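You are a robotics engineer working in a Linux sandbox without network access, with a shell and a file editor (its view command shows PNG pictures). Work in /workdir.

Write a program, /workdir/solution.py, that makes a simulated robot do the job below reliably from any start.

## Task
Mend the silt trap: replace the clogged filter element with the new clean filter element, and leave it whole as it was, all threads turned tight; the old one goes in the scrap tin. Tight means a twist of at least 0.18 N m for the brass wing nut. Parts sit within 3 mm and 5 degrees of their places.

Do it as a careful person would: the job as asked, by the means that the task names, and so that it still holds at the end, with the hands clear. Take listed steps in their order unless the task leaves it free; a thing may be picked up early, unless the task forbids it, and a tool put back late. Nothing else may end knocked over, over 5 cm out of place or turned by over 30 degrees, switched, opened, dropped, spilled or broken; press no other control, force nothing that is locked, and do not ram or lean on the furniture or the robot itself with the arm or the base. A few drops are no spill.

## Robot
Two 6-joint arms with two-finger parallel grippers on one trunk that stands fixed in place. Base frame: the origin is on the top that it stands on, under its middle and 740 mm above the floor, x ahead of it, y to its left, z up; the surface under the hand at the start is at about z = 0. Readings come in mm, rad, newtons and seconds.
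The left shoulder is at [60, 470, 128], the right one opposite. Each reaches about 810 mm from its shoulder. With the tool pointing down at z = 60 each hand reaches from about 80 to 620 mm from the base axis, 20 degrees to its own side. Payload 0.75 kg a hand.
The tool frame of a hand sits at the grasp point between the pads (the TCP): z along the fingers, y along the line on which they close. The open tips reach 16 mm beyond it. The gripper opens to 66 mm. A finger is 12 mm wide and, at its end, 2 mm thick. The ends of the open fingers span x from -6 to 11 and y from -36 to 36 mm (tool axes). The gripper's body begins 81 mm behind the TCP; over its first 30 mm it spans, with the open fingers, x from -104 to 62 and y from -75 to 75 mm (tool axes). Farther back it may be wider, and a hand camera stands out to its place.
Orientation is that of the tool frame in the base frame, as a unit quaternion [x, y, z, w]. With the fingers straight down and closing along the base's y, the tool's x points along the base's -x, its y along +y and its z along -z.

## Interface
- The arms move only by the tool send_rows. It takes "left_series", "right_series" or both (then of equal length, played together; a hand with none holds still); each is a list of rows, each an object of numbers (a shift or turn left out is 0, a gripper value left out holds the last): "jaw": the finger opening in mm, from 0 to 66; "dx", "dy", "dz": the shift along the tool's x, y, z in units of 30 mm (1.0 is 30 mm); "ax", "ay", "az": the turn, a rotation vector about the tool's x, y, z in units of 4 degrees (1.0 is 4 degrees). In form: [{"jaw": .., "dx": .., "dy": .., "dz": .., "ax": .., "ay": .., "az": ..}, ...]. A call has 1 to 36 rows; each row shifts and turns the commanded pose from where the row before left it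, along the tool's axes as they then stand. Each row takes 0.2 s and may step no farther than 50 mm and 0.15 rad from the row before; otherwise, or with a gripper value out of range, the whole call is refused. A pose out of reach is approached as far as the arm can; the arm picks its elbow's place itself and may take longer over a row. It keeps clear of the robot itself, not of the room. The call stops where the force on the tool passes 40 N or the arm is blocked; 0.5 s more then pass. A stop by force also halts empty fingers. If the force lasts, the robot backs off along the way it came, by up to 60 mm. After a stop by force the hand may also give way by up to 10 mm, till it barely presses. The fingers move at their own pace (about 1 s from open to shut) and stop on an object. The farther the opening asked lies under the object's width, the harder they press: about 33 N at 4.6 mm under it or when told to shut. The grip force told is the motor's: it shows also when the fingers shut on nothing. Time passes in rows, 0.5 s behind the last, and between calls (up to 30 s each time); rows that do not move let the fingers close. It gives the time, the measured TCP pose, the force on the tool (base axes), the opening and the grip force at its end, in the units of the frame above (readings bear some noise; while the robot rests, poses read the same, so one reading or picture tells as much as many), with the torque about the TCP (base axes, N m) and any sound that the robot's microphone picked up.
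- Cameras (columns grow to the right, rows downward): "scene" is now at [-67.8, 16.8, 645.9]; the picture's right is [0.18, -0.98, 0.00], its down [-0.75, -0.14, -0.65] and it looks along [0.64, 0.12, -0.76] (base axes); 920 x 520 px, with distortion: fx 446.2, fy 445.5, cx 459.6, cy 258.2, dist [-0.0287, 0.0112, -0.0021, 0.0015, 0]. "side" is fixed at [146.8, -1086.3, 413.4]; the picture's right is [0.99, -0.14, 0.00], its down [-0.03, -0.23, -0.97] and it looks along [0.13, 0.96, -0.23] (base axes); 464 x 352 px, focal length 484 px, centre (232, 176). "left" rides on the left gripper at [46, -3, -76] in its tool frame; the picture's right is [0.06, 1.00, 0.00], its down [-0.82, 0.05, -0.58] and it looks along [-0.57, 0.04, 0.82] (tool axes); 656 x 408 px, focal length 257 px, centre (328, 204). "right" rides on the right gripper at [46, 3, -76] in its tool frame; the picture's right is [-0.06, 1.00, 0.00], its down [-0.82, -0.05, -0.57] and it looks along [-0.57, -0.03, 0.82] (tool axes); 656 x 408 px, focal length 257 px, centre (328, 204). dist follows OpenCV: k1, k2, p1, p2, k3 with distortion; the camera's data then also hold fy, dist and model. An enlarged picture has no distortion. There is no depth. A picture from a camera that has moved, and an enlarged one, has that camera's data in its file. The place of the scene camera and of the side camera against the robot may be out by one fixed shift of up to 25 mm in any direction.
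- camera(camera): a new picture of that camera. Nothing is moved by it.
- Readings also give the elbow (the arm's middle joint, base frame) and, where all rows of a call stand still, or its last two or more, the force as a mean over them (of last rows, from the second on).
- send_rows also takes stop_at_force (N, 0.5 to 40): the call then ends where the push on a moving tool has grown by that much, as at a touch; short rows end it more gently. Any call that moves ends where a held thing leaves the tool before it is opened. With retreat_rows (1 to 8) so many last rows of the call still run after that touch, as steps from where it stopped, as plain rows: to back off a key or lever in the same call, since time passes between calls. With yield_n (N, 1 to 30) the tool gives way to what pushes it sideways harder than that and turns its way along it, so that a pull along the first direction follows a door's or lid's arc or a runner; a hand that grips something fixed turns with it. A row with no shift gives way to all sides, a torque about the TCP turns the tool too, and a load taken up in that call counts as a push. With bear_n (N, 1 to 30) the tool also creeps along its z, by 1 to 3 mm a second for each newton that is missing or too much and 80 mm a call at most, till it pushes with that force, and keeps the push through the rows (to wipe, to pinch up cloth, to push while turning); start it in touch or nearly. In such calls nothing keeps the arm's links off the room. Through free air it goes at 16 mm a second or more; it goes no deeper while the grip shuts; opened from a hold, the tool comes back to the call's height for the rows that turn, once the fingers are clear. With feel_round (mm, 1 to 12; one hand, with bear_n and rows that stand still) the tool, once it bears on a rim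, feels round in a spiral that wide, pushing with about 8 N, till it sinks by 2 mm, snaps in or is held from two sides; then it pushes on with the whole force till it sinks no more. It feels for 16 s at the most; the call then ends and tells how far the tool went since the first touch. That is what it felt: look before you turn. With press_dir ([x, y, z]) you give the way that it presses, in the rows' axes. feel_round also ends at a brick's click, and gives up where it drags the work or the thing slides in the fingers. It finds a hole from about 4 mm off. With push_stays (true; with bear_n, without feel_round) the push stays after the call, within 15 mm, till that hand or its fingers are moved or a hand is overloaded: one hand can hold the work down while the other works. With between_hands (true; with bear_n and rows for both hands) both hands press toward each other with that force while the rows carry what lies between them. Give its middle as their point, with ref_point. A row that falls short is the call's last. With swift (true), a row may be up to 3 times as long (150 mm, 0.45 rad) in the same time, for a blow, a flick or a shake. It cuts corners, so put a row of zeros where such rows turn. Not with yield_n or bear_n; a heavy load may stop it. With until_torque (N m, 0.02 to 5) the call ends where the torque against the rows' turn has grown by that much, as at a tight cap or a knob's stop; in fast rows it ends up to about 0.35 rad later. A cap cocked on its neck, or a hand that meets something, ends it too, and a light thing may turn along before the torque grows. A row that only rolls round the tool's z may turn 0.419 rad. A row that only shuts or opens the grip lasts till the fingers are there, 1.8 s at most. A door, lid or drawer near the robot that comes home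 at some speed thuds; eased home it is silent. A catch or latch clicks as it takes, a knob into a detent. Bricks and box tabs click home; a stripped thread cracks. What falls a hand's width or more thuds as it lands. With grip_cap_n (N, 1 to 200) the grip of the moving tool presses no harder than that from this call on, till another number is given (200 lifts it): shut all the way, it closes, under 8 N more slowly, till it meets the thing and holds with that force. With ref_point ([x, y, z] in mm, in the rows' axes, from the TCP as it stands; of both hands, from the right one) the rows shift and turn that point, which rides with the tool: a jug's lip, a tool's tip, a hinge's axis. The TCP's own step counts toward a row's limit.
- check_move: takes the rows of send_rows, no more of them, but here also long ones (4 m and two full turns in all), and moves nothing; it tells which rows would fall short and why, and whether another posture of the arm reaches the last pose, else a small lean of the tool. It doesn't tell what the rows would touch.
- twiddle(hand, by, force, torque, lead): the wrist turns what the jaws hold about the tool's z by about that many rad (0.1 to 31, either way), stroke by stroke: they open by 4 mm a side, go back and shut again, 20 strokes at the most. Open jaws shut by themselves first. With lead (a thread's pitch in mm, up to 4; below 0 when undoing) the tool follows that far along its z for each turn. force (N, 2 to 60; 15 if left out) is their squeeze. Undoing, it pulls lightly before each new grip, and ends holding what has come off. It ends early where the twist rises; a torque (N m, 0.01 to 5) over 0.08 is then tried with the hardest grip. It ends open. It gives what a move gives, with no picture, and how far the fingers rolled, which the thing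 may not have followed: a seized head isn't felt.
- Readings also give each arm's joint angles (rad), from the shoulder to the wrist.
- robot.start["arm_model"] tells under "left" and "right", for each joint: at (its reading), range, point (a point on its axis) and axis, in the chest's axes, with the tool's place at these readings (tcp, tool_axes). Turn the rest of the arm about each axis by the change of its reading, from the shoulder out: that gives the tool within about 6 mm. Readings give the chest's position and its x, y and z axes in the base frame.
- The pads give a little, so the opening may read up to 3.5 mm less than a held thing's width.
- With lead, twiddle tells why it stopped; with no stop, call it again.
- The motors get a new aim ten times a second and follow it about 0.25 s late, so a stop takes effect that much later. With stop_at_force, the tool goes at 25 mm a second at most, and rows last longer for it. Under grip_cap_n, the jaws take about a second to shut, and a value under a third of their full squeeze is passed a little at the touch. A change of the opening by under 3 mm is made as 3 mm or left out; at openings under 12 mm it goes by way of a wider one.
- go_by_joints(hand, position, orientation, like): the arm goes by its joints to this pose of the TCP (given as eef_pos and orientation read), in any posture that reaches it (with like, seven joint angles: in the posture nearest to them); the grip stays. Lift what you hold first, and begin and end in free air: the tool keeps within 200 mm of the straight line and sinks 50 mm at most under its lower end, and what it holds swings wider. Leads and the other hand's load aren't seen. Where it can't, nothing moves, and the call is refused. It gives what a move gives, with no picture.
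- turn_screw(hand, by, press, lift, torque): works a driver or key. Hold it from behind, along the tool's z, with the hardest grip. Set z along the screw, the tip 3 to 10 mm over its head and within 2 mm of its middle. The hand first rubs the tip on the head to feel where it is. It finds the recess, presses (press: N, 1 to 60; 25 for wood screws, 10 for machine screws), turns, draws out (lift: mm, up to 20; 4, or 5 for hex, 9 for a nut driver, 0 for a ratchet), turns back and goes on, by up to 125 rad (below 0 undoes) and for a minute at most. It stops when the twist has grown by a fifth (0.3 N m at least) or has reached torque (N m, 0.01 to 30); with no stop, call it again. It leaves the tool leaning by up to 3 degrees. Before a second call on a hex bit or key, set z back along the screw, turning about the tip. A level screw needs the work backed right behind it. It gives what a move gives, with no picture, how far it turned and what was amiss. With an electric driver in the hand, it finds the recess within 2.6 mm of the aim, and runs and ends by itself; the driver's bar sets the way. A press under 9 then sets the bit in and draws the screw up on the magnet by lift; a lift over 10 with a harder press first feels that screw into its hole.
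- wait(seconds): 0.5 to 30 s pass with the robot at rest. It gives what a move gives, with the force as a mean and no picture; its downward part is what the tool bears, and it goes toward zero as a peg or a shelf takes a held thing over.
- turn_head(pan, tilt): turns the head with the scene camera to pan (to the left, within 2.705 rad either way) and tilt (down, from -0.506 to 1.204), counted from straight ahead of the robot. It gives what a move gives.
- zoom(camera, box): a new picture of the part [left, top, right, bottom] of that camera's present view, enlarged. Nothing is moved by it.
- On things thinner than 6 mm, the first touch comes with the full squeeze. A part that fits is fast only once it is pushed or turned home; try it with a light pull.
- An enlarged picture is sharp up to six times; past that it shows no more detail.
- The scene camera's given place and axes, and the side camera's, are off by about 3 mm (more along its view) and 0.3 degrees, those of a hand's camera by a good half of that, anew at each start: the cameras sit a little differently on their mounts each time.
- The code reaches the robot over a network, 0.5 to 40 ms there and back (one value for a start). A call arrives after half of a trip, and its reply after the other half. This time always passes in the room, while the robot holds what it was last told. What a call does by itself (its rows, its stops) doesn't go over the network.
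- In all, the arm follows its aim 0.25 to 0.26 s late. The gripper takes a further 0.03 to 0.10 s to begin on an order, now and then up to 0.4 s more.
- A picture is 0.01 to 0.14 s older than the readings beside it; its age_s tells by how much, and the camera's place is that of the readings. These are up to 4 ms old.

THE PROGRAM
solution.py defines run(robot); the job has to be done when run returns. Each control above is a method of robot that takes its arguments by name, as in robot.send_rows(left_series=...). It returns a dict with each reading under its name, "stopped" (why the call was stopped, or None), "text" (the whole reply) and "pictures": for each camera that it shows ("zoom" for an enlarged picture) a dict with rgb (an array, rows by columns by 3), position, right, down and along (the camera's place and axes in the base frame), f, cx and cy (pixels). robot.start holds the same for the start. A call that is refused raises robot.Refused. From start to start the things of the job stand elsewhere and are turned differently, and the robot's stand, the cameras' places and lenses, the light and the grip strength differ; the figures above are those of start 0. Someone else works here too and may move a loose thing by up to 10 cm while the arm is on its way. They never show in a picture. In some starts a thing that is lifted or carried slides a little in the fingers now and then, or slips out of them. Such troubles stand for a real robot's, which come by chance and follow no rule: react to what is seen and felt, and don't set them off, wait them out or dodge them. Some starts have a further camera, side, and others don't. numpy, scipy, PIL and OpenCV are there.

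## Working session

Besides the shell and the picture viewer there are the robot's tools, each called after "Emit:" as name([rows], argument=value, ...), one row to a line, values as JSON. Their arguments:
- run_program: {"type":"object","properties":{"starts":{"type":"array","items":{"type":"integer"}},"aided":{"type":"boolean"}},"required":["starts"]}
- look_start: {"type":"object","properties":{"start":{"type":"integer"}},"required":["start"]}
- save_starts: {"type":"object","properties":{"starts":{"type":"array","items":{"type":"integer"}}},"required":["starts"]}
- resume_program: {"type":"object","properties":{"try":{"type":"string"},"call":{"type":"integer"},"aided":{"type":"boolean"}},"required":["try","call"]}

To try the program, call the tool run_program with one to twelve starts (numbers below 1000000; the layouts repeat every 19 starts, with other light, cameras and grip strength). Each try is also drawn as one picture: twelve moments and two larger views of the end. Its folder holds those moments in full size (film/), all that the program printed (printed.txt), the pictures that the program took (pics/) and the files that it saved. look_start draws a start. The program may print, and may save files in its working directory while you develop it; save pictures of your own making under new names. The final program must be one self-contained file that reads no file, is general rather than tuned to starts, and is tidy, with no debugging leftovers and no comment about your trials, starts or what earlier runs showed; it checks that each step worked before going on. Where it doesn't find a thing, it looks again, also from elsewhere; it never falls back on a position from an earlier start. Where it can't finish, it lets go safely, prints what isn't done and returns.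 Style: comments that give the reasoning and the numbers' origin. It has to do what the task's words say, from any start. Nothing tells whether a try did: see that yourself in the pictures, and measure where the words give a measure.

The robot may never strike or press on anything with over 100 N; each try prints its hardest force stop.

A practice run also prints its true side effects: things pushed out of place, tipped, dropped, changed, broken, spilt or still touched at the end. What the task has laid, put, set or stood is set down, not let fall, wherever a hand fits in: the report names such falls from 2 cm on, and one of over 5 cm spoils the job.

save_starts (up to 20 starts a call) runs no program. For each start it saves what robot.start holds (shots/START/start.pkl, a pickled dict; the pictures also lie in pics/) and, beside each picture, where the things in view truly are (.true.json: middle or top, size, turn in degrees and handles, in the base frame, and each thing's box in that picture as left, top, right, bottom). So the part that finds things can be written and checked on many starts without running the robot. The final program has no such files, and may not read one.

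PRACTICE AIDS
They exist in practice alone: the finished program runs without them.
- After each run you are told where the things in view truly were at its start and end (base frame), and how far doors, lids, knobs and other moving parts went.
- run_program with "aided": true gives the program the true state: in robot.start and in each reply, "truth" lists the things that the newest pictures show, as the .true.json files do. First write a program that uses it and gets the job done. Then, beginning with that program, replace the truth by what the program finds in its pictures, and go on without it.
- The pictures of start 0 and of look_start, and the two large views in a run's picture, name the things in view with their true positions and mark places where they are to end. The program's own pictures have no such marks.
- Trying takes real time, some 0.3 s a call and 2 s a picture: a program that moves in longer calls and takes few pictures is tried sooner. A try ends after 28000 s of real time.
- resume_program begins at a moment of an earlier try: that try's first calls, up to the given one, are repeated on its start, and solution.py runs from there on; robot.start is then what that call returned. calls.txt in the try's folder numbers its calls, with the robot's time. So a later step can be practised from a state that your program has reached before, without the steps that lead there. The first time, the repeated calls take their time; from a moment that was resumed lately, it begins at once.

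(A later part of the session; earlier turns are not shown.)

```bash
cd /workdir; sed -n 1,420p src/e_job.py
```

```text
# ---------------------------------------------------------------------------- the job

SEEN = 0.5  # share of an outline on edges from which a thing counts as seen; chance gives up to 0.45
HOVER = 55.0  # from this far back the open fingers clear any part, and the camera sees it well
CLEAR = 25.0  # room kept on the way: the arm may sag by 16 mm in a fast move
LIFT = 30.0  # a part is lifted and lowered slowly over this height
SQUEEZE = 25.0  # N: holds the heaviest part and dents none
PINCH = DOWN @ shift(*-TIPS)  # the tool's pose with the fingertips at the origin
# A lying part is stood up with the hand leaning 50 degrees, camera down, and so 40 degrees the
# other way afterwards: in both poses the gripper's body then stays 30 mm over the bench.
STAND_UP_LEAN = rad(50)
# The outside of the hand in the tool frame, from the robot's description: open fingers, body,
# camera and wrist.
FINGERS = np.array([(TIPS[0] + x * (5 + 0.2 * back), y * (35 + 0.5 * back), TIPS[2] - back)
                    for x, y, back in grid((-1, 1), (-1, 1), (0, 20, 40, 60))])
BODY = np.vstack([grid(np.linspace(-104, 62, 8), np.linspace(-75, 75, 7), (-81, -111)),
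                  grid((46, 70), (-25, 25), (-70,)), ring(45, -200, 8)[:, :3]])
HAND = np.vstack([FINGERS, BODY])

# The nut is turned with the half-open fingers between its wings, like a dog clutch: a pinch on
# the wing tips slips at 0.3 N m. The hub is 17 mm wide and the wings span 44 mm.
CLUTCH_OPENING, CLUTCH_FREE = 27.0, 58.0
CLUTCH_HEIGHT = 138.0  # of the fingertips: 7 mm over the bowl, within the wings over all the thread
CLUTCH_PLAY = rad(47.5)  # from square to the wings until a finger meets them
THREAD = 6  # mm, and so turns at a pitch of 1 mm
TIGHT = 0.36  # N m: twice what is asked, as the wrist's friction blurs the reading


def is_upright(pose):
    return pose[2, 2] > 0.9


class Job:
    def __init__(self, robot):
        self.link = Link(robot)
        self.arms = [Arm(self.link, "left"), Arm(self.link, "right")]
        things = make_things()
        self.board, self.head, self.closed, self.tin = (things[n] for n in ("board", "head", "closed", "tin"))
        self.parts = [things[n] for n in ("nut", "bowl", "disc", "old", "clean")]
        self.nut, self.bowl, self.disc, self.old, self.clean = self.parts
        self.fitter = None  # the arm that works on the trap
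        self.scene_pose = camera_pose(robot.start["pictures"]["scene"])
        self.scene_error = np.eye(4)  # from where the head camera is said to be to where it is
        self.wound = (2 * THREAD + 1) * np.pi  # how far the nut has to turn, at most, to come off
        self.tight = False

    # ------------------------------------------------------------ what stands where

    def standing(self, *but):
        """The things whose place is known and that are in no hand."""
        but = [*but, *(arm.load for arm in self.arms)]
        return [thing for thing in (self.head, self.tin, *self.parts) if thing.pose is not None and thing not in but]

    def on_rod(self, pose):
        return is_upright(pose) and apart(pose, self.head.pose) < 10

    def seat(self, part):
        """The height to which a part slides down the rod."""
        return part.seat + (THREAD if part is self.nut else 0)

    def is_seated(self, part):
        return self.on_rod(part.pose) and part.pose[2, 3] < self.seat(part) + 3

    def in_tin(self, part):
        return self.ground(part.middle(part.pose)) == TIN_FLOOR

    def ground(self, points):
        """The height of what is under each point: table, board, the tin's floor or the trap's plate."""
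        height = np.zeros(np.shape(points)[:-1])
        for thing, top in ((self.board, BOARD_TOP), (self.tin, TIN_FLOOR), (self.head, PLATE_TOP)):
            if thing.pose is not None:
                inside = abs(apply(inv(thing.pose), points)[..., :2]) < thing.lines[:, :2].max(0)
                height = np.where(inside.all(-1), top, height)
        return height

    def resting(self, thing, x, y, yaw, lying=False):
        """The pose of a thing at rest on the bench, with its middle over x, y."""
        ground = self.ground((x, y, 0))
        if lying:
            return shift(x, y, ground + thing.radius) @ turn(z=yaw) @ LYING @ shift(z=-thing.height / 2)
        return shift(x, y, ground) @ turn(z=yaw)

    def posts(self, *but):
        """All that the hand has to keep clear of, as upright posts: x, y, radius, top."""
        posts = list(ROBOT_POSTS)
        for thing in self.standing(*but):
            if thing is self.head:
                posts += [(*thing.pose[:2, 3], 35, ROD_TOP + 6)]
                posts += [(*apply(thing.pose, (0, y, 0))[:2], 25, 48) for y in (-65, 65)]
                posts += [(*apply(thing.pose, (x, y, 0))[:2], 30, 19) for x, y in grid((-30, 30), (-60, 0, 60))]
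            elif thing is self.tin:
                posts += [(*apply(thing.pose, (x, y, 0))[:2], 35, 39) for x, y in grid((-30, 30), (-30, 30))]
            else:
                x, y, z = thing.middle(thing.pose)
                half = thing.height / 2
                posts += [(x, y, thing.radius, z + half) if is_upright(thing.pose)
                          else (x, y, np.hypot(thing.radius, half), z + thing.radius)]
        return np.array(posts, float)

    @staticmethod
    def room(points, posts):
        """The least distance between the points and the posts."""
        beside = np.linalg.norm(points[:, None, :2] - posts[:, :2], axis=2) - posts[:, 2]
        return np.maximum(beside, points[:, None, 2] - posts[:, 3]).min()

    # ------------------------------------------------------------ looking

    def view(self, arm, points=None):
        """A view of the points from an arm's camera, or from the head's if arm is None."""
        screens = [(thing, thing.solid, thing.pose) for thing in self.standing()]
        if arm is None:
            picture = self.link.zoom("scene", self.scene_error @ self.scene_pose, points)
            self.scene_pose = camera_pose(picture)
            return View(picture, self.scene_error @ self.scene_pose, screens)
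        picture, tool = arm.picture(points)
        screens.append((None, fingers(arm.read("grip_width"))[1], tool))
        if arm.load:
            screens.append((arm.load, arm.load.solid, tool @ arm.held))
        return View(picture, tool @ arm.mount, screens, tool)

    @staticmethod
    def around(thing, pose, margin):
        """Points that bound a thing and a margin round it."""
        points = apply(pose, thing.lines[:, :3])
        return np.vstack([points + margin * way for way in np.vstack([np.eye(3)[:2], -np.eye(3)[:2]])])

    def turned(self, thing, pose, span):
        """The pose in each turn about the upright, within span either way, that makes a difference."""
        if is_upright(pose) and thing not in (self.nut, self.tin):
            return [pose]
        middle = shift(*thing.middle(pose))
        return [middle @ turn(z=yaw) @ inv(middle) @ pose for yaw in np.linspace(-span, span, 2 * int(span / 0.1) + 1)]

    def sight(self, arm, thing, reach, span):
        """Measure a thing that should be within reach and span of its last pose."""
        view = self.view(arm, self.around(thing, thing.pose, reach + 4))
        guesses = self.turned(thing, thing.pose, span)
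        pose, share = fit(view, thing, guesses, reach, (30, 30, 4, 0.01, 0.01, 0.2), depth=max(8, reach / 2))
        if share < SEEN:
            raise Trouble(f"the {thing.name} is not where it was")
        # At rest a thing is level, whatever small lean the fit gives it.
        if is_upright(thing.pose):
            level = turn(z=heading(pose if thing in (self.nut, self.tin) else thing.pose))
        else:
            level = turn(z=np.arctan2(pose[1, 2], pose[0, 2])) @ LYING
        thing.pose = shift(*thing.middle(pose)) @ level @ shift(z=-thing.height / 2)

    def sight_load(self, arm, view=None):
        """Measure the part in the hand, and tell whether it was seen.

        It can slide along the pads and swing between them.
        """
        part = arm.load
        if not arm.holds(part):
            raise Trouble(f"the {part.name} has left the hand")
        view = view or self.view(arm, self.around(part, arm.pose @ arm.held, 12))
        pads = view.tool @ shift(*TIPS)
        guesses = [pads @ turn(y=swing) @ inv(pads) @ view.tool @ arm.held for swing in np.arange(-0.3, 0.31, 0.1)]
        pose, share = fit(view, part, guesses, 10, (4, 0.7, 4, 0.015, 0.05, 0.02), depth=10, frame=pads)
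        if share > SEEN:
            arm.held = inv(view.tool) @ pose
        return share > SEEN

    def sight_head(self, view):
        """The trap's pose as this arm sees it from here; that cancels what calibration has left."""
        pose, share = fit(view, self.head, [self.head.pose], 5, (3, 3, 3, 0.007, 0.007, 0.02), depth=4,
                          frame=shift(*view.tool[:3, 3]))
        if share < SEEN:
            raise Trouble("the trap is not to be seen")
        return pose

    def outlooks(self):
        """Take up one outlook on the bench after another, and yield whose camera has it."""
        self.park(*self.arms)
        for pan in (0.0, 0.6, -0.6):
            self.link.call("turn_head", pan=pan, tilt=1.05)
            yield None
        for arm in self.arms:  # what the trap hides from the head shows from the sides
            side = np.sign(arm.shoulder[1])
            self.travel(arm, shift(380, 260 * side, 250) @ turn(z=-side * np.pi / 2) @ DOWN, trims=0)
            yield arm

    def search(self, thing, trials):
        """The pose of a thing that may be anywhere.

        trials turns likely places into what to try: guesses, their reach and their doubt.
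        """
        others = [part.middle(part.pose) for part in self.parts if part in self.standing()]
        masked = self.standing(self.tin if thing is self.old else None)
        for arm in self.outlooks():
            best, best_share = None, SEEN
            for guesses, reach, doubt in trials(itertools.islice(likely_places(self.view(arm), thing, masked), 5)):
                view = self.view(arm, self.around(thing, guesses[0], 15 + reach))
                pose, share = fit(view, thing, guesses, reach, doubt, depth=reach / 2)
                # The two elements have one shape: the one must not be taken for the other.
                if share > best_share and all(np.linalg.norm(thing.middle(pose) - other) > 8 for other in others):
                    best, best_share = pose, share
                if best_share > SEEN + 0.1:
                    break
            if best is not None:
                return best
        raise Trouble(f"the {thing.name} is not to be found")

    def find(self, thing):
        """Find a loose thing: back on the rod, near its last place or anywhere, upright or lying."""
        def trials(places):
            if last is not None and thing is not self.tin:
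                heights = np.arange(thing.seat, ROD_TOP, 5)
                poses = [pose for z in heights for pose in self.turned(thing, self.head.pose @ shift(z=z), np.pi / 2)]
                yield poses, 3, (1, 1, 10, 0.005, 0.005, 0.2)
                places = itertools.chain([thing.middle(last)[:2]], places)
            for x, y in places:
                poses = self.turned(thing, self.resting(thing, x, y, 0), np.pi / (4 if thing is self.tin else 2))
                if thing not in (self.tin, self.nut):
                    poses += self.turned(thing, self.resting(thing, x, y, np.pi, lying=True), np.pi / 2)
                yield poses, 30, (50, 50, 1, 0.005, 0.005, 0.2)

        last, thing.pose = thing.pose, None
        try:
            thing.pose = self.search(thing, trials)
        except Trouble:
            thing.pose = last
            raise

    def look_round(self):
        """See with the head camera that the loose things are where they were, and find any that isn't."""
        for thing in (self.tin, *self.parts):
            covered = thing in (self.disc, self.old, self.clean) and self.on_rod(thing.pose) and self.on_rod(self.bowl.pose)
            if not covered:
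                view = self.view(next(self.outlooks()), self.around(thing, thing.pose, 12))
                if fit(view, thing, self.turned(thing, thing.pose, 0.1), 4, (3, 3, 3, 0.01, 0.01, 0.1))[1] < SEEN:
                    self.find(thing)

    # ------------------------------------------------------------ getting ready

    def survey(self):
        """Find the trap and calibrate both arms and the head camera on it; then find the rest."""
        def trials(places):
            for x, y in places:
                poses = [shift(x, y) @ turn(z=yaw) for yaw in np.arange(-np.pi, np.pi, 0.07)]
                yield poses, 30, (50, 50, 20, 0.006, 0.006, 0.1)

        trap = self.search(self.closed, trials)
        self.head.pose = shift(*trap[:2, 3]) @ turn(z=heading(trap))
        self.arms.sort(key=lambda arm: apart(shift(*arm.shoulder), trap))
        self.fitter = self.arms[0]
        self.calibrate(self.fitter, slack=40)
        self.calibrate(self.arms[1], slack=2)
        self.scene_error = shift(*(self.head.pose - trap)[:3, 3])
        for part in (self.old, self.disc, self.bowl, self.nut):
            part.pose = self.head.pose @ shift(z=part.seat)
        guesses = [self.head.pose @ turn(z=yaw) for yaw in np.arange(-0.1, 0.11, 0.02)]
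        for arm in self.outlooks():
            pose, share = fit(self.view(arm), self.board, guesses, 120, (200, 200, 2, 0.005, 0.005, 0.1), depth=60)
            if share > SEEN:
                self.board.pose = pose
                break
        else:
            raise Trouble("the trap's board is not to be found")
        self.find(self.tin)
        self.find(self.clean)

    def calibrate(self, arm, slack):
        """Find the arm's joint offsets from views of the closed trap, whose place is known to slack mm."""
        x, y = self.head.pose[:2, 3] - arm.shoulder[:2]
        seen, tips, expected = [], [], self.head.pose
        for aside in rad([0, -45, 45, -20, 20]):
            station = shift(*expected[:2, 3], 215) @ turn(z=np.arctan2(y, x) + aside) @ shift(x=-115) @ DOWN
            if len(seen) == 3 or not arm.reaches(station):
                continue
            self.travel(arm, station, trims=0)
            picture, tool = arm.picture()
            hand, bulk = fingers(arm.read("grip_width"))
            pose, share = fit(View(picture, tool @ arm.mount), hand, [tool], 6, (5, 5, 5, 1e-5, 1e-5, 1e-5), depth=8, frame=tool)
            if share > SEEN:
                tips.append((inv(tool) @ pose)[:3, 3])
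            view = View(picture, tool @ arm.mount, [(None, bulk, tool)])
            guesses = [expected @ turn(z=yaw) for yaw in rad(np.arange(-12, 13, 2))]
            pose, share = fit(view, self.closed, guesses, 60, (50, 50, 50, 0.1, 0.1, 0.2), depth=40)
            if share > SEEN:
                seen.append((arm.inverse(tool), inv(pose) @ view.pose))
                expected = shift(*pose[:2, 3]) @ turn(z=heading(self.head.pose))
        if len(seen) < 2 or not tips:
            raise Trouble(f"the {arm.name} hand camera doesn't show the trap and the fingers")
        mount = shift(*-np.median(tips, 0)) @ arm.mount

        def trap(values):
            return shift(*values[9:11]) @ self.head.pose @ turn(z=values[11])

        def residuals(values):
            # Play and sag leave about 0.7 mm and 0.2 degrees at the camera. The joints are off by
            # more the nearer they are to the hand, and the camera's axes by 0.2 degrees.
            cameras = [difference(arm.forward(q + values[:6]) @ mount @ turn(*values[6:9]), trap(values) @ camera)
                       / np.repeat([0.7, rad(0.2)], 3) for q, camera in seen]
            return np.r_[np.ravel(cameras), values / np.r_[rad([0.8, 0.6, 0.7, 1.5, 2, 4, 0.2, 0.2, 0.2]), slack, slack, slack / 400]]

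        values = least_squares(residuals, np.zeros(12), x_scale="jac").x
        arm.offset, arm.aim = arm.offset + values[:6], arm.aim + values[:6]
        arm.mount = mount @ turn(*values[6:9])
        if arm is self.fitter:
            self.head.pose = trap(values)

    # ------------------------------------------------------------ moving about

    def park(self, *arms):
        """Take the arms out to their own sides, clear of the work and of the head camera's view."""
        for arm in arms:
            place = shift(290, 0.95 * arm.shoulder[1], 250) @ DOWN
            if apart(arm.pose, place) > 40 or arm.pose[2, 3] < 230:
                self.cross(arm, place, trims=0)

    def travel(self, arm, goal, trims=2):
        self.park(*(other for other in self.arms if other is not arm))
        self.cross(arm, goal, trims)

    def route(self, arm, start, goal, part, held):
        """The corners of a way up, over and down, no higher than it takes; None if there is none."""
        posts, corners, most = self.posts(part), None, 5.0
        cloud = np.vstack([HAND, apply(held, part.lines[::4, :3])]) if part else HAND
        for height in np.arange(max(start[2, 3], goal[2, 3]), 320, 15):
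            up, over = arm.raised(start, height), arm.raised(goal, height)
            path = arm.line(up, over, 20)
            if path:
                points = np.vstack([apply(pose, cloud) for pose in (up, *map(arm.forward, path))])
                room = min(self.room(points, posts), points[:, 2].min() - BOARD_TOP)
                if room > most + 1:
                    corners, most = (start, up, over, goal), room
                if room > CLEAR:
                    break
        return corners

    def cross(self, arm, goal, trims):
        corners = self.route(arm, arm.pose, goal, arm.load, arm.held)
        if corners is None:
            raise Trouble(f"the {arm.name} arm has no clear way")
        for before, corner in zip(corners, corners[1:]):
            if abs(before - corner).max() > 0.01:
                arm.go(corner, trims=0)
        arm.trim(goal, trims)

    def fits(self, arm, tool, posts):
        """Whether the arm can bring its hand to this pose from behind, and lift it from there."""
        poses = (tool, tool @ shift(z=-HOVER), shift(z=HOVER) @ tool)
        return (all(map(arm.reaches, poses)) and apply(tool, BODY)[:, 2].min() > BOARD_TOP + 10
                and self.room(np.vstack([apply(pose, HAND) for pose in poses]), posts) > 8)

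    def grip(self, arm, part, pose, lean=0.0):
        """The tool's pose in the part's frame for a grip that the arm can take; None if there is none."""
        if not is_upright(pose):
            # The fingertips go 10 mm past the axis, a little nearer the top than the middle.
            ways = (np.pi,) if lean else (0, np.pi)
            grips = [shift(z=0.55 * part.height) @ inv(LYING) @ turn(z=way) @ turn(y=-lean) @ shift(z=-10) @ PINCH for way in ways]
        else:
            ways = (0, np.pi) if part is self.nut else np.arange(12) * np.pi / 6 - heading(pose)
            grips = [shift(z=part.hold) @ turn(z=way) @ PINCH for way in ways]
        stack = [thing for thing in self.standing() if self.on_rod(thing.pose)] if self.on_rod(pose) else []
        grips.sort(key=lambda grip: abs(heading(pose @ grip)))
        posts = self.posts(part, *stack)
        return next((grip for grip in grips if self.fits(arm, pose @ grip, posts)), None)

    def free_place(self, arm, part, grip, lying=False, then=None):
        """A pose near the trap to which the arm can carry the part, and for which then(pose) holds."""
        posts, start = self.posts(part), shift(z=LIFT) @ part.pose @ grip
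        places = grid(np.arange(120, 480, 10), np.arange(-400, 401, 10), [0])
        # Without a further wish the part stays on the arm's own side, since the middle is the
        # only stretch where one arm can leave things for the other.
        if then is None:
            places = places[places[:, 1] * np.sign(arm.shoulder[1]) > 100]
        for place in sorted(places, key=lambda place: np.hypot(*(place[:2] - (150, self.head.pose[1, 3])))):
            if np.ptp(self.ground(place + ring(45, 0, 16)[:, :3])) > 0 or self.room(place[None], posts) < 70:
                continue
            rests = [self.resting(part, *place[:2], yaw, lying) for yaw in np.arange(12) * np.pi / 6 - heading(grip)]
            for rest in sorted(rests, key=lambda rest: abs(heading(rest @ grip))):
                if (self.fits(arm, rest @ grip, posts) and (then is None or then(rest))
                        and self.route(arm, start, shift(z=LIFT) @ rest @ grip, part, inv(grip))):
                    return rest
        raise Trouble(f"there is no free place for the {part.name}")

    # ------------------------------------------------------------ taking and placing

    def pick(self, arm, part, grip):
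        """Look, take the part and lift it clear."""
        back = shift(z=-HOVER)
        arm.jaw(OPEN)
        self.travel(arm, part.pose @ grip @ back, trims=1)
        for reach in (25, 6, 6):
            self.sight(arm, part, reach, reach / 60)
            if np.linalg.norm(difference(part.pose @ grip @ back, arm.pose)[:3]) < 4:
                break
            arm.go(part.pose @ grip @ back, trims=1)
        arm.go(part.pose @ grip, step=6)
        arm.jaw(0, grip_cap_n=SQUEEZE)
        if not arm.holds(part):
            raise Trouble(f"the grip missed the {part.name}")
        arm.load, arm.held = part, inv(arm.pose) @ part.pose
        arm.held[1, 3] = 0  # the pads have centred it
        self.lift(arm)

    def lift(self, arm):
        """Lift the part in the hand off the bench or off the rod, with a light pull at first."""
        part, start = arm.load, arm.pose
        pose = start @ arm.held
        arm.go(shift(z=14) @ start, step=3, trims=1)
        if arm.pose[2, 3] < start[2, 3] + 5:
            arm.go(start, step=3, trims=0)
            arm.load = None
            if part is self.nut:
                self.wound = 4 * np.pi
            raise Trouble(f"the {part.name} doesn't come up")
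        arm.go(shift(z=ROD_TOP + 12 - pose[2, 3] if self.on_rod(pose) else LIFT) @ start, step=6, trims=1)
        self.sight_load(arm)

    def let_go(self, arm):
        """Open the hand, draw it back and see that the part has stayed."""
        part, tool = arm.load, arm.pose
        part.pose, arm.load = tool @ arm.held, None
        arm.jaw(OPEN)
        arm.go(tool @ shift(z=-HOVER), step=8, trims=0)
        self.sight(arm, part, 10, 0.2)
```

```bash
cd /workdir; sed -n '421,$p' src/e_job.py; cat src/z_debug.py
```

```text
    def set_down(self, arm, rest):
        self.travel(arm, shift(z=LIFT) @ rest @ inv(arm.held), trims=1)
        self.sight_load(arm)
        goal = rest @ inv(arm.held)
        arm.go(shift(z=10) @ goal, step=6, trims=1)
        # The soft joints make 2 mm of overtravel a push of about 1 N.
        arm.go(shift(z=-2) @ goal, step=3, trims=2)
        self.let_go(arm)

    def carry(self, arm, part, grip, **wishes):
        rest = self.free_place(arm, part, grip, **wishes)
        self.pick(arm, part, grip)
        self.set_down(arm, rest)

    def at_hand(self, arm, part, pose):
        return is_upright(pose) and self.grip(arm, part, pose) is not None

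    def fetch(self, part, taker):
        """Bring a part to stand upright where the taker can grip it, and return that grip."""
        for _ in range(4):
            if self.at_hand(taker, part, part.pose):
                return self.grip(taker, part, part.pose)
            lean = 0.0 if is_upright(part.pose) else STAND_UP_LEAN
            arms = sorted(self.arms, key=lambda arm: apart(shift(*arm.shoulder), part.pose))
            for slant, arm in itertools.product((lean, 0.0), arms):
                grip = self.grip(arm, part, part.pose, slant)
                if grip is None:
                    continue
                if slant == lean:
                    self.carry(arm, part, grip, then=lambda pose: self.at_hand(taker, part, pose))
                else:  # no room for the leaning hand: lay the part where there is some
                    self.carry(arm, part, grip, lying=True, then=lambda pose: self.grip(arm, part, pose, lean) is not None)
                break
            else:
                break
        raise Trouble(f"the {part.name} can't be gripped where it is")

    def free_hands(self):
        """Set down whatever is still held, open the hands and raise them."""
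        for arm in self.arms:
            with contextlib.suppress(Trouble):
                if arm.load:
                    part, part.pose = arm.load, arm.pose @ arm.held
                    if arm.holds(part):
                        rest = self.free_place(arm, part, inv(arm.held), lying=not is_upright(part.pose))
                        self.lift(arm)
                        self.set_down(arm, rest)
            arm.load = None
            with contextlib.suppress(Trouble):
                arm.jaw(OPEN)
                arm.go(arm.raised(arm.pose, min(arm.pose[2, 3] + 40, 250)), step=8, trims=0)

    # ------------------------------------------------------------ the steps

    def take_off(self, part):
        if part is self.nut and self.wound > 0.3:
            self.undo_nut()
        self.carry(self.fitter, part, self.fetch(part, self.fitter))

    def scrap(self, part):
        arm = min(self.arms, key=lambda arm: apart(shift(*arm.shoulder), self.tin.pose))
        if arm is not self.fitter and self.on_rod(part.pose):
            self.carry(self.fitter, part, self.fetch(part, self.fitter), then=lambda pose: self.at_hand(arm, part, pose))
        self.pick(arm, part, self.fetch(part, arm))
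        yaw = turn(z=-heading(inv(arm.held)))
        self.travel(arm, shift(*self.tin.pose[:2, 3]) @ shift(-40, 0, 110) @ yaw @ inv(arm.held), trims=0)
        self.sight(arm, self.tin, 30, 0.2)
        self.set_down(arm, shift(*self.tin.pose[:2, 3], TIN_FLOOR) @ yaw)

    def put_on(self, part):
        """Thread a part onto the rod and lower it to its seat."""
        arm, seat = self.fitter, self.seat(part)
        self.pick(arm, part, self.fetch(part, arm))
        head = self.head.pose
        yaw = turn(z=-heading(inv(arm.held)) - heading(head))

        def tool_at(height):
            return head @ shift(z=height) @ yaw @ inv(arm.held)

        self.travel(arm, tool_at(ROD_TOP + 12), trims=0)
        for gate in part.gates:
            for _ in range(5):
                arm.go(tool_at(gate + 7), step=6)
                view = self.view(arm, np.vstack([self.around(part, arm.pose @ arm.held, 8), self.around(self.head, head, 6)]))
                if not self.sight_load(arm, view):
                    raise Trouble(f"the {part.name} has shifted in the hand")
                head = self.sight_head(view)
                if apart(view.tool @ arm.held, head @ shift(z=gate + 7)) > 1.5:
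                    continue
                arm.trim(tool_at(gate + 7))
                below = tool_at(max(gate - 12, seat - 2))
                arm.go(below, step=2, trims=2)
                if arm.pose[2, 3] < below[2, 3] + 6:
                    break
            else:
                raise Trouble(f"the {part.name} doesn't go onto the rod")
        arm.go(tool_at(seat - 2), step=4, trims=2)
        self.let_go(arm)
        if not self.is_seated(part):
            raise Trouble(f"the {part.name} is not down on its seat")

    def engage(self, way):
        """Centre the wrist on the nut and close the clutch, as far back as the wrist can start.

        way is 1 to undo and -1 to do up. Returns how far the wrist is then turned that way.
        """
        arm, nut = self.fitter, self.nut
        arm.trim(shift(*nut.pose[:2, 3], CLUTCH_HEIGHT + TIPS[2]) @ turn(z=heading(arm.pose)) @ DOWN, 2)
        square = way * (arm.rolled + heading(nut.pose) + np.pi / 2 - heading(arm.pose))
        start = (square + ROLL_LIMIT - 0.1) % np.pi - ROLL_LIMIT + 0.1
        arm.roll(way * start - arm.rolled)
        arm.jaw(CLUTCH_OPENING, grip_cap_n=SQUEEZE)
        if arm.read("grip_width") > CLUTCH_OPENING + 4:
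            raise Trouble("the fingers have met the nut's wings")
        return start

    def disengage(self, way):
        """Open the clutch and see how the nut stands now."""
        arm, nut = self.fitter, self.nut
        nut.pose = shift(*nut.pose[:3, 3]) @ turn(z=wrap(heading(arm.pose) + way * (np.pi / 2 - CLUTCH_PLAY), np.pi))
        arm.roll(-way * 0.3)
        arm.jaw(CLUTCH_FREE)
        self.sight(arm, nut, 4, np.pi / 2)

    def approach_nut(self):
        arm, nut = self.fitter, self.nut
        work = shift(z=CLUTCH_HEIGHT + TIPS[2]) @ DOWN
        arm.jaw(CLUTCH_FREE)
        self.travel(arm, shift(*nut.pose[:2, 3], 35) @ work)
        self.sight(arm, nut, 10, np.pi / 2)
        arm.go(shift(*nut.pose[:2, 3]) @ work, step=5)
        self.sight(arm, nut, 4, 0.2)

    def leave_nut(self):
        self.fitter.go(shift(z=40) @ self.fitter.pose, step=6, trims=0)

    def undo_nut(self):
        """Turn the nut off its thread, ending with its wings across the robot's view."""
        arm, nut = self.fitter, self.nut
        self.approach_nut()
        self.wound -= wrap(heading(nut.pose) + self.wound, np.pi)
        for _ in range(20):
            if self.wound < 0.3:
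                return self.leave_nut()
            before = heading(nut.pose)
            sweep = min(self.wound, 2.0 - self.engage(1) - CLUTCH_PLAY)
            stopped = arm.roll(CLUTCH_PLAY + sweep, step=0.25)
            if stopped:
                raise Trouble(f"undoing the nut stopped: {stopped}")
            self.disengage(1)
            self.wound -= sweep + wrap(heading(nut.pose) - before - sweep, np.pi)
        raise Trouble("the nut doesn't turn")

    def tighten(self, nut):
        arm = self.fitter
        self.approach_nut()
        self.wound = (2 * THREAD + 1) * np.pi
        for _ in range(20):
            start = self.engage(-1)
            arm.roll(-0.3, rest=2)
            idle = arm.read("torque")[2]  # the wrist's own friction, felt while the clutch has play
            twist_now = 0.0
            if arm.roll(start + 0.3 - 2.0, step=0.13, until_torque=0.1):
                # The nut has met the bowl. From here the twist grows by about 0.03 N m a step.
                while twist_now < TIGHT and -arm.rolled < ROLL_LIMIT:
                    arm.roll(-0.04, rest=2)
                    twist_now = arm.read("torque")[2] - idle
            self.disengage(-1)
            if twist_now >= TIGHT:
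                self.leave_nut()
                if nut.pose[2, 3] > nut.seat + 3:
                    raise Trouble("the nut is tight, but not down on the bowl")
                self.tight = True
                return
        raise Trouble("the nut doesn't come tight")

    def to_do(self):
        """The steps that are left, going by where the parts are: (text, method, part)."""
        rest = list(itertools.dropwhile(self.is_seated, (self.clean, self.disc, self.bowl, self.nut)))
        steps = []
        if self.clean in rest and not self.at_hand(self.fitter, self.clean, self.clean.pose):
            steps += [("bring the {} within reach", lambda part: self.fetch(part, self.fitter), self.clean)]
        steps += [("take off the {}", self.take_off, part) for part in reversed(rest) if self.on_rod(part.pose)]
        if not self.in_tin(self.old):
            steps += [("put the {} in the tin", self.scrap, self.old)]
        steps += [("fit the {}", self.put_on, part) for part in rest]
        if rest or not self.tight:
            steps += [("tighten the {}", self.tighten, self.nut)]
        return [(text.format(part.name), method, part) for text, method, part in steps]

    def work(self):
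        """Do step after step. After any trouble, and at the end, look at everything afresh."""
        for _ in range(12):
            try:
                for _ in range(20):
                    for text, method, part in self.to_do()[:1]:
                        method(part)
                        print(f"Done: {text}.")
            except Trouble as trouble:
                print(f"Looking again: {trouble}.")
                self.free_hands()
            self.look_round()
            if not self.to_do():
                return self.park(*self.arms)
        raise Trouble("too much has gone wrong")


def run(robot):
    job, surveyed = Job(robot), False
    try:
        job.survey()
        surveyed = True
        job.work()
        print("The trap is mended.")
    except Trouble as trouble:
        job.free_hands()
        left = "; ".join(text for text, _, _ in job.to_do()) if surveyed else "all of the job"
        print(f"Giving up: {trouble}. Not done: {left}.")


# ======== debugging layer (development only)
import pickle, time, traceback, os
np.set_printoptions(suppress=True, precision=2, linewidth=200)
DBG = dict(n=0, job=None, truth=None, t=0)
TN = {"clean element": "clean filter element", "clogged element": "clogged filter element", "pressure disc": "pressure disc",
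      "bowl": "silt trap bowl", "wing nut": "brass wing nut", "scrap tin": "scrap tin", "trap": "silt trap head", "board": "silt trap board"}
_call = Link.call
def call(self, control, **kw):
    r = _call(self, control, **kw)
    if r.get("time_s"): DBG["t"] = r["time_s"]
    if control == "zoom": DBG["truth"] = r.get("truth"); DBG["pic"] = r["pictures"]["zoom"]; DBG["cam"] = kw["camera"]
    DBG["calls"] = DBG.get("calls", 0) + 1
    extra = [l for l in r.get("text", "").split("\n") if l and not l.startswith(("left", "right", "chest", "head", "time"))] if control == "send_rows" else []
    if r.get("stopped") or extra: print("   [%d t=%.0f] STOP/TEXT" % (DBG["calls"], DBG["t"]), r.get("stopped") or extra, {s: (r[s + "_eef_pos"], r[s + "_grip_width"]) for s in ("left", "right") if s + "_series" in kw})
    return r
Link.call = call
_fit = fit
def fit(view, thing, guesses, reach, doubt, depth=0.0, frame=None):
    t0 = time.process_time()
    pose, share = _fit(view, thing, guesses, reach, doubt, depth, frame)
    DBG["n"] += 1; n = DBG["n"]
    tr = [t for t in DBG["truth"] or [] if t["name"] == TN.get(thing.name) and "centre" in t]
    mid = thing.middle(pose)
    s = "  fit %03d [%d t=%.0f] %s %s f%d %.2f mid %s up %s yaw %.1f moved %s %.1fs" % (n, DBG.get("calls", 0), DBG["t"], DBG["cam"], thing.name, view.f, share, mid.round(1), pose[:3, 2].round(3).tolist(), np.degrees(heading(pose)), (mid - thing.middle(guesses[0])).round(1), time.process_time() - t0)
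    if tr: s += " | err %s tyaw %s ttilt %s" % ((mid - tr[0]["centre"]).round(1), tr[0]["yaw"], tr[0]["tilt"])
    print(s)
    pic = dict(DBG["pic"]); rgb = pic.pop("rgb"); pic["png"] = cv2.imencode(".jpg", rgb, [1, 97, cv2.IMWRITE_JPEG_SAMPLING_FACTOR, cv2.IMWRITE_JPEG_SAMPLING_FACTOR_444])[1]
    pts = view.pixels(view.outline(thing, pose)[0])
    job = DBG["job"]
    scr = [(o.name if o else None, p) for o, s_, p in view.screens]
    pickle.dump(dict(pic=pic, cam=DBG["cam"], view=view.pose, screens=scr, widths={a.name: a.read("grip_width") for a in job.arms}, thing=thing.name, nlines=len(thing.lines), guesses=guesses, reach=reach, doubt=doubt, depth=depth, frame=frame, pose=pose, share=share, pts=pts, truth=DBG["truth"]), open("fit%03d.pkl" % n, "wb"))
    return pose, share
def traced(cls, name):
    f = getattr(cls, name)
    def g(self, *a, **k):
        d = lambda x: getattr(x, "name", None) or (("%s/%.0f" % (x[:3, 3].round(0), np.degrees(heading(x)))) if isinstance(x, np.ndarray) and x.shape == (4, 4) else x if isinstance(x, (int, float)) else "")
        print("[%d t=%.0f] %s" % (DBG.get("calls", 0), DBG["t"], name), *map(d, a))
        return f(self, *a, **k)
    setattr(cls, name, g)
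for name in ("pick", "set_down", "let_go", "put_on", "take_off", "scrap", "tighten", "undo_nut", "calibrate", "find", "cross", "free_hands", "look_round"): traced(Job, name)
_go = Arm.go
def go(self, goal, step=20.0, trims=3):
    _go(self, goal, step, trims)
    e = difference(goal, self.pose)
    print("      go %s %s trims %d miss %s %s F %s w %.1f" % (self.name[0], goal[:3, 3].round(0), trims, (-e[:3]).round(1), np.degrees(-e[3:]).round(1), self.read("ft_force"), self.read("grip_width")))
Arm.go = go
_roll = Arm.roll
def roll(self, angle, step=0.4, rest=0, **o):
    r = _roll(self, angle, step, rest, **o)
    if rest or o: print("      roll %.2f -> %.2f Tz %.2f F %s w %.1f" % (angle, self.rolled, self.read("torque")[2], self.read("ft_force"), self.read("grip_width")))
    return r
Arm.roll = roll
_cal = Job.calibrate
def cal(self, arm, *a, **k):
    _cal(self, arm, *a, **k)
    print("   offsets", np.degrees(arm.offset), "mount", (arm.mount - arm.told_mount)[:3, 3], "trap", self.head.pose[:3, 3], np.degrees(heading(self.head.pose)))
Job.calibrate = cal
_init = Job.__init__
def init(self, robot):
    _init(self, robot); DBG["job"] = self
Job.__init__ = init
_run = run
def run(robot):
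    try: _run(robot)
    except Exception: print(traceback.format_exc())
    print("END t=%.0f calls %d fits %d" % (DBG["t"], DBG["calls"], DBG["n"]))
```

View /workdir/start0/pics/000_scene.png

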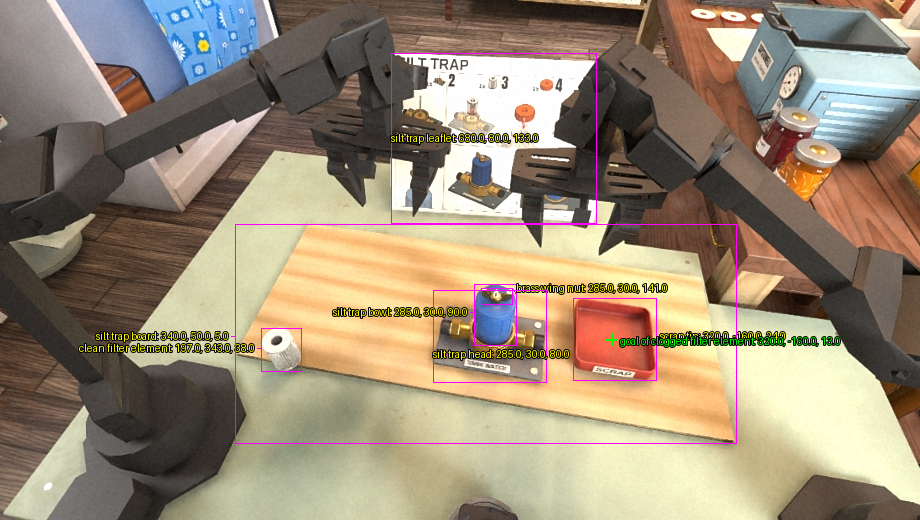

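```bash
cd /workdir; ls runs | tail -15; ls dev; cat dev/fake.py dev/ed.py dev/fv.py dev/saved.py; nproc
```

```text
020_start4
020_start5
020_start6
021_start10
021_start11
021_start12
021_start13
021_start14
021_start15
021_start16
021_start2
021_start3
021_start7
021_start8
021_start9
V.pkl
V2.pkl
a3.py
ba.py
c1.py
e1.py
e10.py
e11.py
e12.py
e13.py
e14.py
e2.py
e3.py
e4.py
e5.py
e6.py
e7.py
e8.py
e9.py
ec.py
ed.py
f1.py
fake.py
fv.py
g1.py
g2.py
g3.py
g4.py
k1.py
k2.py
kin.py
lib0.py
lib1.py
m1.py
m2.py
n1.py
p1.py
pnp1.py
refit.py
saved.py
sn.py
t1.py
tint_stats.py
vis.py
import sys, pickle, numpy as np
sys.path.insert(0, '/workdir')
import main as M
class R:
    class Refused(Exception): pass
    def __init__(s, n=3): s.start = pickle.load(open(f'/workdir/shots/{n}/start.pkl', 'rb'))
def job(ty=30, n=3):
    j = M.Job(R(n))
    j.head.pose = M.shift(285, ty); j.board.pose = M.shift(340, ty + 20); j.tin.pose = M.shift(320, ty - 190, 9)
    for p in (j.old, j.disc, j.bowl, j.nut): p.pose = j.head.pose @ M.shift(z=p.seat)
    j.arms.sort(key=lambda a: M.apart(M.shift(*a.shoulder), j.head.pose)); j.fitter = j.arms[0]
    j.log = []
    def carry(arm, part, grip, **w):
        rest = j.free_place(arm, part, grip, **w)
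        park = M.shift(290, 0.95 * arm.shoulder[1], 250) @ M.DOWN
        ok = j.route(arm, park, part.pose @ grip @ M.shift(z=-M.HOVER), None, None) is not None
        part.pose = rest
        ok2 = j.route(arm, rest @ grip @ M.shift(z=-M.HOVER), park, None, None) is not None
        j.log.append((arm.name, part.middle(rest).round().tolist(), round(rest[2, 2]), round(np.degrees(M.heading(rest @ grip))), ok, ok2))
    j.carry = carry
    return j
if __name__ == '__main__':
    import time
    j = job(); j.clean.pose = j.resting(j.clean, 136, 64, np.radians(170), True)
    t = time.time(); j.fetch(j.clean, j.fitter); print(j.log, time.time() - t)
    print([s[0] for s in j.to_do()])
def sub(f,a,b,n=1):
    f='/workdir/src/'+f; s=open(f).read(); assert s.count(a)>=1,(f,a); assert n==0 or s.count(a)==n,(s.count(a),a); open(f,'w').write(s.replace(a,b))
# fv.py RUN COLS SCALE ids... : montage of fits with overlay
import sys,pickle,cv2,numpy as np
run=sys.argv[1]; cols=int(sys.argv[2]); sc=float(sys.argv[3]); ims=[]
for a in sys.argv[4:]:
    r,i=(a.split(':') if ':' in a else (run,a)); raw=i.endswith('r'); i=int(i.rstrip('r'))
    d=pickle.load(open('/workdir/runs/%s/fit%03d.pkl'%(r.split('/')[-1],i),'rb')); im=cv2.imdecode(d['pic']['png'],1)
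    k=sc*656/im.shape[1]; im=cv2.resize(im,None,fx=k,fy=k,interpolation=cv2.INTER_AREA if k<1 else cv2.INTER_CUBIC).copy()
    if not raw:
        for u in d['pts']: cv2.circle(im,(int(u[0]*k*16-8),int(u[1]*k*16-8)),14,(0,255,0),-1,cv2.LINE_AA,4)
    cv2.putText(im,'%s %d %s %.2f'%(r[-7:],i,d['thing'],d['share']),(4,14),0,.45,(255,255,0),1,cv2.LINE_AA); ims.append(im)
h=max(i.shape[0] for i in ims); w=max(i.shape[1] for i in ims)
ims=[np.pad(i,((0,h-i.shape[0]),(0,w-i.shape[1]),(0,0))) for i in ims]; ims+=[ims[0]*0]*(-len(ims)%cols)
cv2.imwrite('/workdir/pics/a.png',np.vstack([np.hstack(ims[i:i+cols]) for i in range(0,len(ims),cols)])[...,::-1])
import sys, glob, pickle, collections, numpy as np, cv2
sys.path.insert(0, '/workdir')
import main as M
np.set_printoptions(precision=2, suppress=True, linewidth=200)
things = M.make_things()
byname = {t.name: t for k, t in things.items() if k != 'closed'}
TN = {"clean element": "clean filter element", "clogged element": "clogged filter element", "pressure disc": "pressure disc",
      "bowl": "silt trap bowl", "wing nut": "brass wing nut", "scrap tin": "scrap tin", "trap": "silt trap head", "board": "silt trap board"}
def load(f):
    if not f.endswith('.pkl'): r, i = f.split(':'); f = '/workdir/runs/%s/fit%03d.pkl' % (r, int(i))
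    d = pickle.load(open(f, 'rb')); d['file'] = f[14:-4].replace('/fit', ':'); return d
def view(d):
    pic = dict(d['pic']); pic['rgb'] = cv2.imdecode(pic['png'], 1)
    scr = [(byname[n], byname[n].solid, p) if n else (None, M.fingers(d['widths'][d['cam']])[1], p) for n, p in d['screens']]
    tool = [p for n, p in d['screens'] if n is None]
    return M.View(pic, d['view'], scr, tool[0] if tool else None)
def each(*runs, want=lambda d: True):
    for run in runs:
        for f in sorted(glob.glob(f'/workdir/runs/{run}/fit*.pkl')):
            d = load(f)
            if want(d): yield d
def truth(d):
    t = [t for t in d['truth'] or [] if t['name'] == TN.get(d['thing']) and 'centre' in t]
    return t[0] if t else None
def strength(v, thing, pose, lines):
    t = M.Thing('x', 0, 0, [lines], thing.solid)
    p, dr = v.outline(t, pose)
    scr = v.screens
    if len(p) < 5: return np.nan
    px, n = v.pixels(p), v.normals(p, dr); ok = v.shows(px)
    if ok.sum() < 5: return np.nan
    a, b = v.sample(v.lab, (px + 0.5 * n)[None]), v.sample(v.lab, (px - 0.5 * n)[None])
    g = np.linalg.norm(a - b, axis=2)[0][ok]
    return (g / (g + 3)).mean()
2
```

```bash
cd /workdir; rm -rf src_v2; cp -r src src_v2; grep -l "left the tool\|leaves the tool" runs/0*/printed.txt; grep -h -B6 -A3 "left the tool" runs/02*/printed.txt | cut -c1-220 | head -60
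```

```text
runs/014_start0/printed.txt
runs/020_start2/printed.txt
runs/020_start6/printed.txt
runs/021_start13/printed.txt
      go r [ 122. -158.  212.] trims 0 miss [-0.2  1.4 -3.7] [-0.5 -0.1 -0. ] F [-0.2, 1.0, -2.4] w 65.7
      go r [284. -71. 212.] trims 0 miss [ 0.1 -1.3 -0.7] [-0.1 -0.1  0.1] F [-3.0, -4.1, -3.6] w 65.7
      go r [284. -71. 182.] trims 0 miss [ 0.4 -0.2 -1.1] [-0.1 -0.1 -0.1] F [5.0, 8.3, 4.8] w 65.7
  fit 039 [193 t=367] right bowl f445 0.80 mid [281.5 -72.   89.9] up [0.001, -0.002, 1.0] yaw -0.5 moved [ 0.1 -0.7 -0.1] 0.2s | err [-3.5 -2.  -0.1] tyaw -90.0 ttilt 0
      go r [284. -72. 127.] trims 3 miss [ 0.3  0.2 -0.4] [ 0.1  0.1 -0. ] F [2.9, 4.6, 0.4] w 65.7
      go r [285. -72. 140.] trims 1 miss [-0.   0.3 -1.6] [-0.2  0.1 -0.1] F [1.9, 2.9, -0.4] w 57.2
   [199 t=378] STOP/TEXT stopped in row 8 (right hand): the held thing left the tool; the commanded pose is now the measured one ['stopped in row 8 (right hand): the held thing left the tool; the commanded pose is now th
Looking again: the right arm stopped: stopped in row 8 (right hand): the held thing left the tool; the commanded pose is now the measured one.
[199 t=378] free_hands
      go r [285. -72. 217.] trims 0 miss [ 0.3 -0.2  0.6] [-0.  -0.1 -0. ] F [-5.3, -8.8, -6.6] w 65.9
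      go l [287. 446. 250.] trims 0 miss [-0.5 -0.8 -1.3] [-0.3  0.2 -0. ] F [8.2, -2.4, 6.1] w 65.9
--
[37 t=92] cross left [195. 207. 118.]/-0 1
      go l [195. 207. 254.] trims 0 miss [ 1.1  1.4 -0.2] [-0.2  0.1  0.1] F [-3.7, 7.1, -8.4] w 65.9
      go l [195. 207. 118.] trims 0 miss [ 0.9 -1.9  2.8] [-0.3 -0.2  0. ] F [2.9, -5.2, 2.6] w 65.9
  fit 017 [41 t=99] left clean element f469 0.76 mid [193.6 203.5  37.1] up [-0.002, -0.0, 1.0] yaw -0.1 moved [ 1.1 -3.5 -0.9] 0.2s | err [ 0.6  1.5 -0.9] tyaw -170.0 ttilt 0
      go l [196. 203.  62.] trims 3 miss [-0.3  0.4  0. ] [ 0.1 -0.2  0. ] F [-0.1, 0.9, -0.4] w 65.9
      go l [196. 204.  76.] trims 1 miss [ 0.3  0.2 -0.6] [ 0.1  0.1 -0.1] F [1.7, -5.5, -1.9] w 41.0
   [47 t=111] STOP/TEXT stopped in row 6 (left hand): the held thing left the tool; the commanded pose is now the measured one ['stopped in row 6 (left hand): the held thing left the tool; the commanded pose is now the m
Looking again: the left arm stopped: stopped in row 6 (left hand): the held thing left the tool; the commanded pose is now the measured one.
[47 t=111] free_hands
      go r [ 290. -447.  251.] trims 0 miss [ 0.1 -0.   0. ] [-0. -0. -0.] F [-0.7, -0.9, -0.7] w 65.9
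      go l [196. 205. 131.] trims 0 miss [-0.5  1.  -1.2] [0.3 0.3 0.1] F [-2.1, 2.1, -3.7] w 65.9
--
      go l [200. 136.  62.] trims 3 miss [-0.   0.2  0.6] [0.2 0.1 0. ] F [0.1, 0.9, -0.5] w 66.1
      go l [200. 136.  76.] trims 1 miss [-0.   0.6 -1. ] [ 0.3  0.  -0.1] F [0.3, 0.5, -2.0] w 40.9
      go l [200. 136.  92.] trims 1 miss [-0.5 -0.2 -0.6] [ 0.   0.1 -0.1] F [1.4, -2.0, 0.0] w 40.9
  fit 018 [50 t=114] left clean element f471 0.89 mid [197.5 136.   66.3] up [-0.007, -0.002, 1.0] yaw -2.9 moved [-2.5 -0.1 -0.3] 0.5s | err [ 1.5  2.  -1.7] tyaw -43.0 ttilt 0
[50 t=114] set_down left [140. -60.   0.]/-63
[50 t=114] cross left [141. -62.  84.]/-60 1
   [51 t=116] STOP/TEXT stopped in row 7 (left hand): the held thing left the tool; the commanded pose is now the measured one {'left': ([169.7, 33.5, 92.1], 0.0)}
Looking again: the left arm stopped: stopped in row 7 (left hand): the held thing left the tool; the commanded pose is now the measured one.
[51 t=116] free_hands
      go r [ 290. -445.  252.] trims 0 miss [0.1 0.8 0. ] [0.  0.  0.1] F [-2.7, -1.7, -4.1] w 66.1
      go l [170.  33. 131.] trims 0 miss [-0.  -0.5 -2.8] [ 0.5  0.1 -0. ] F [0.7, -2.0, -0.9] w 66.1
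```

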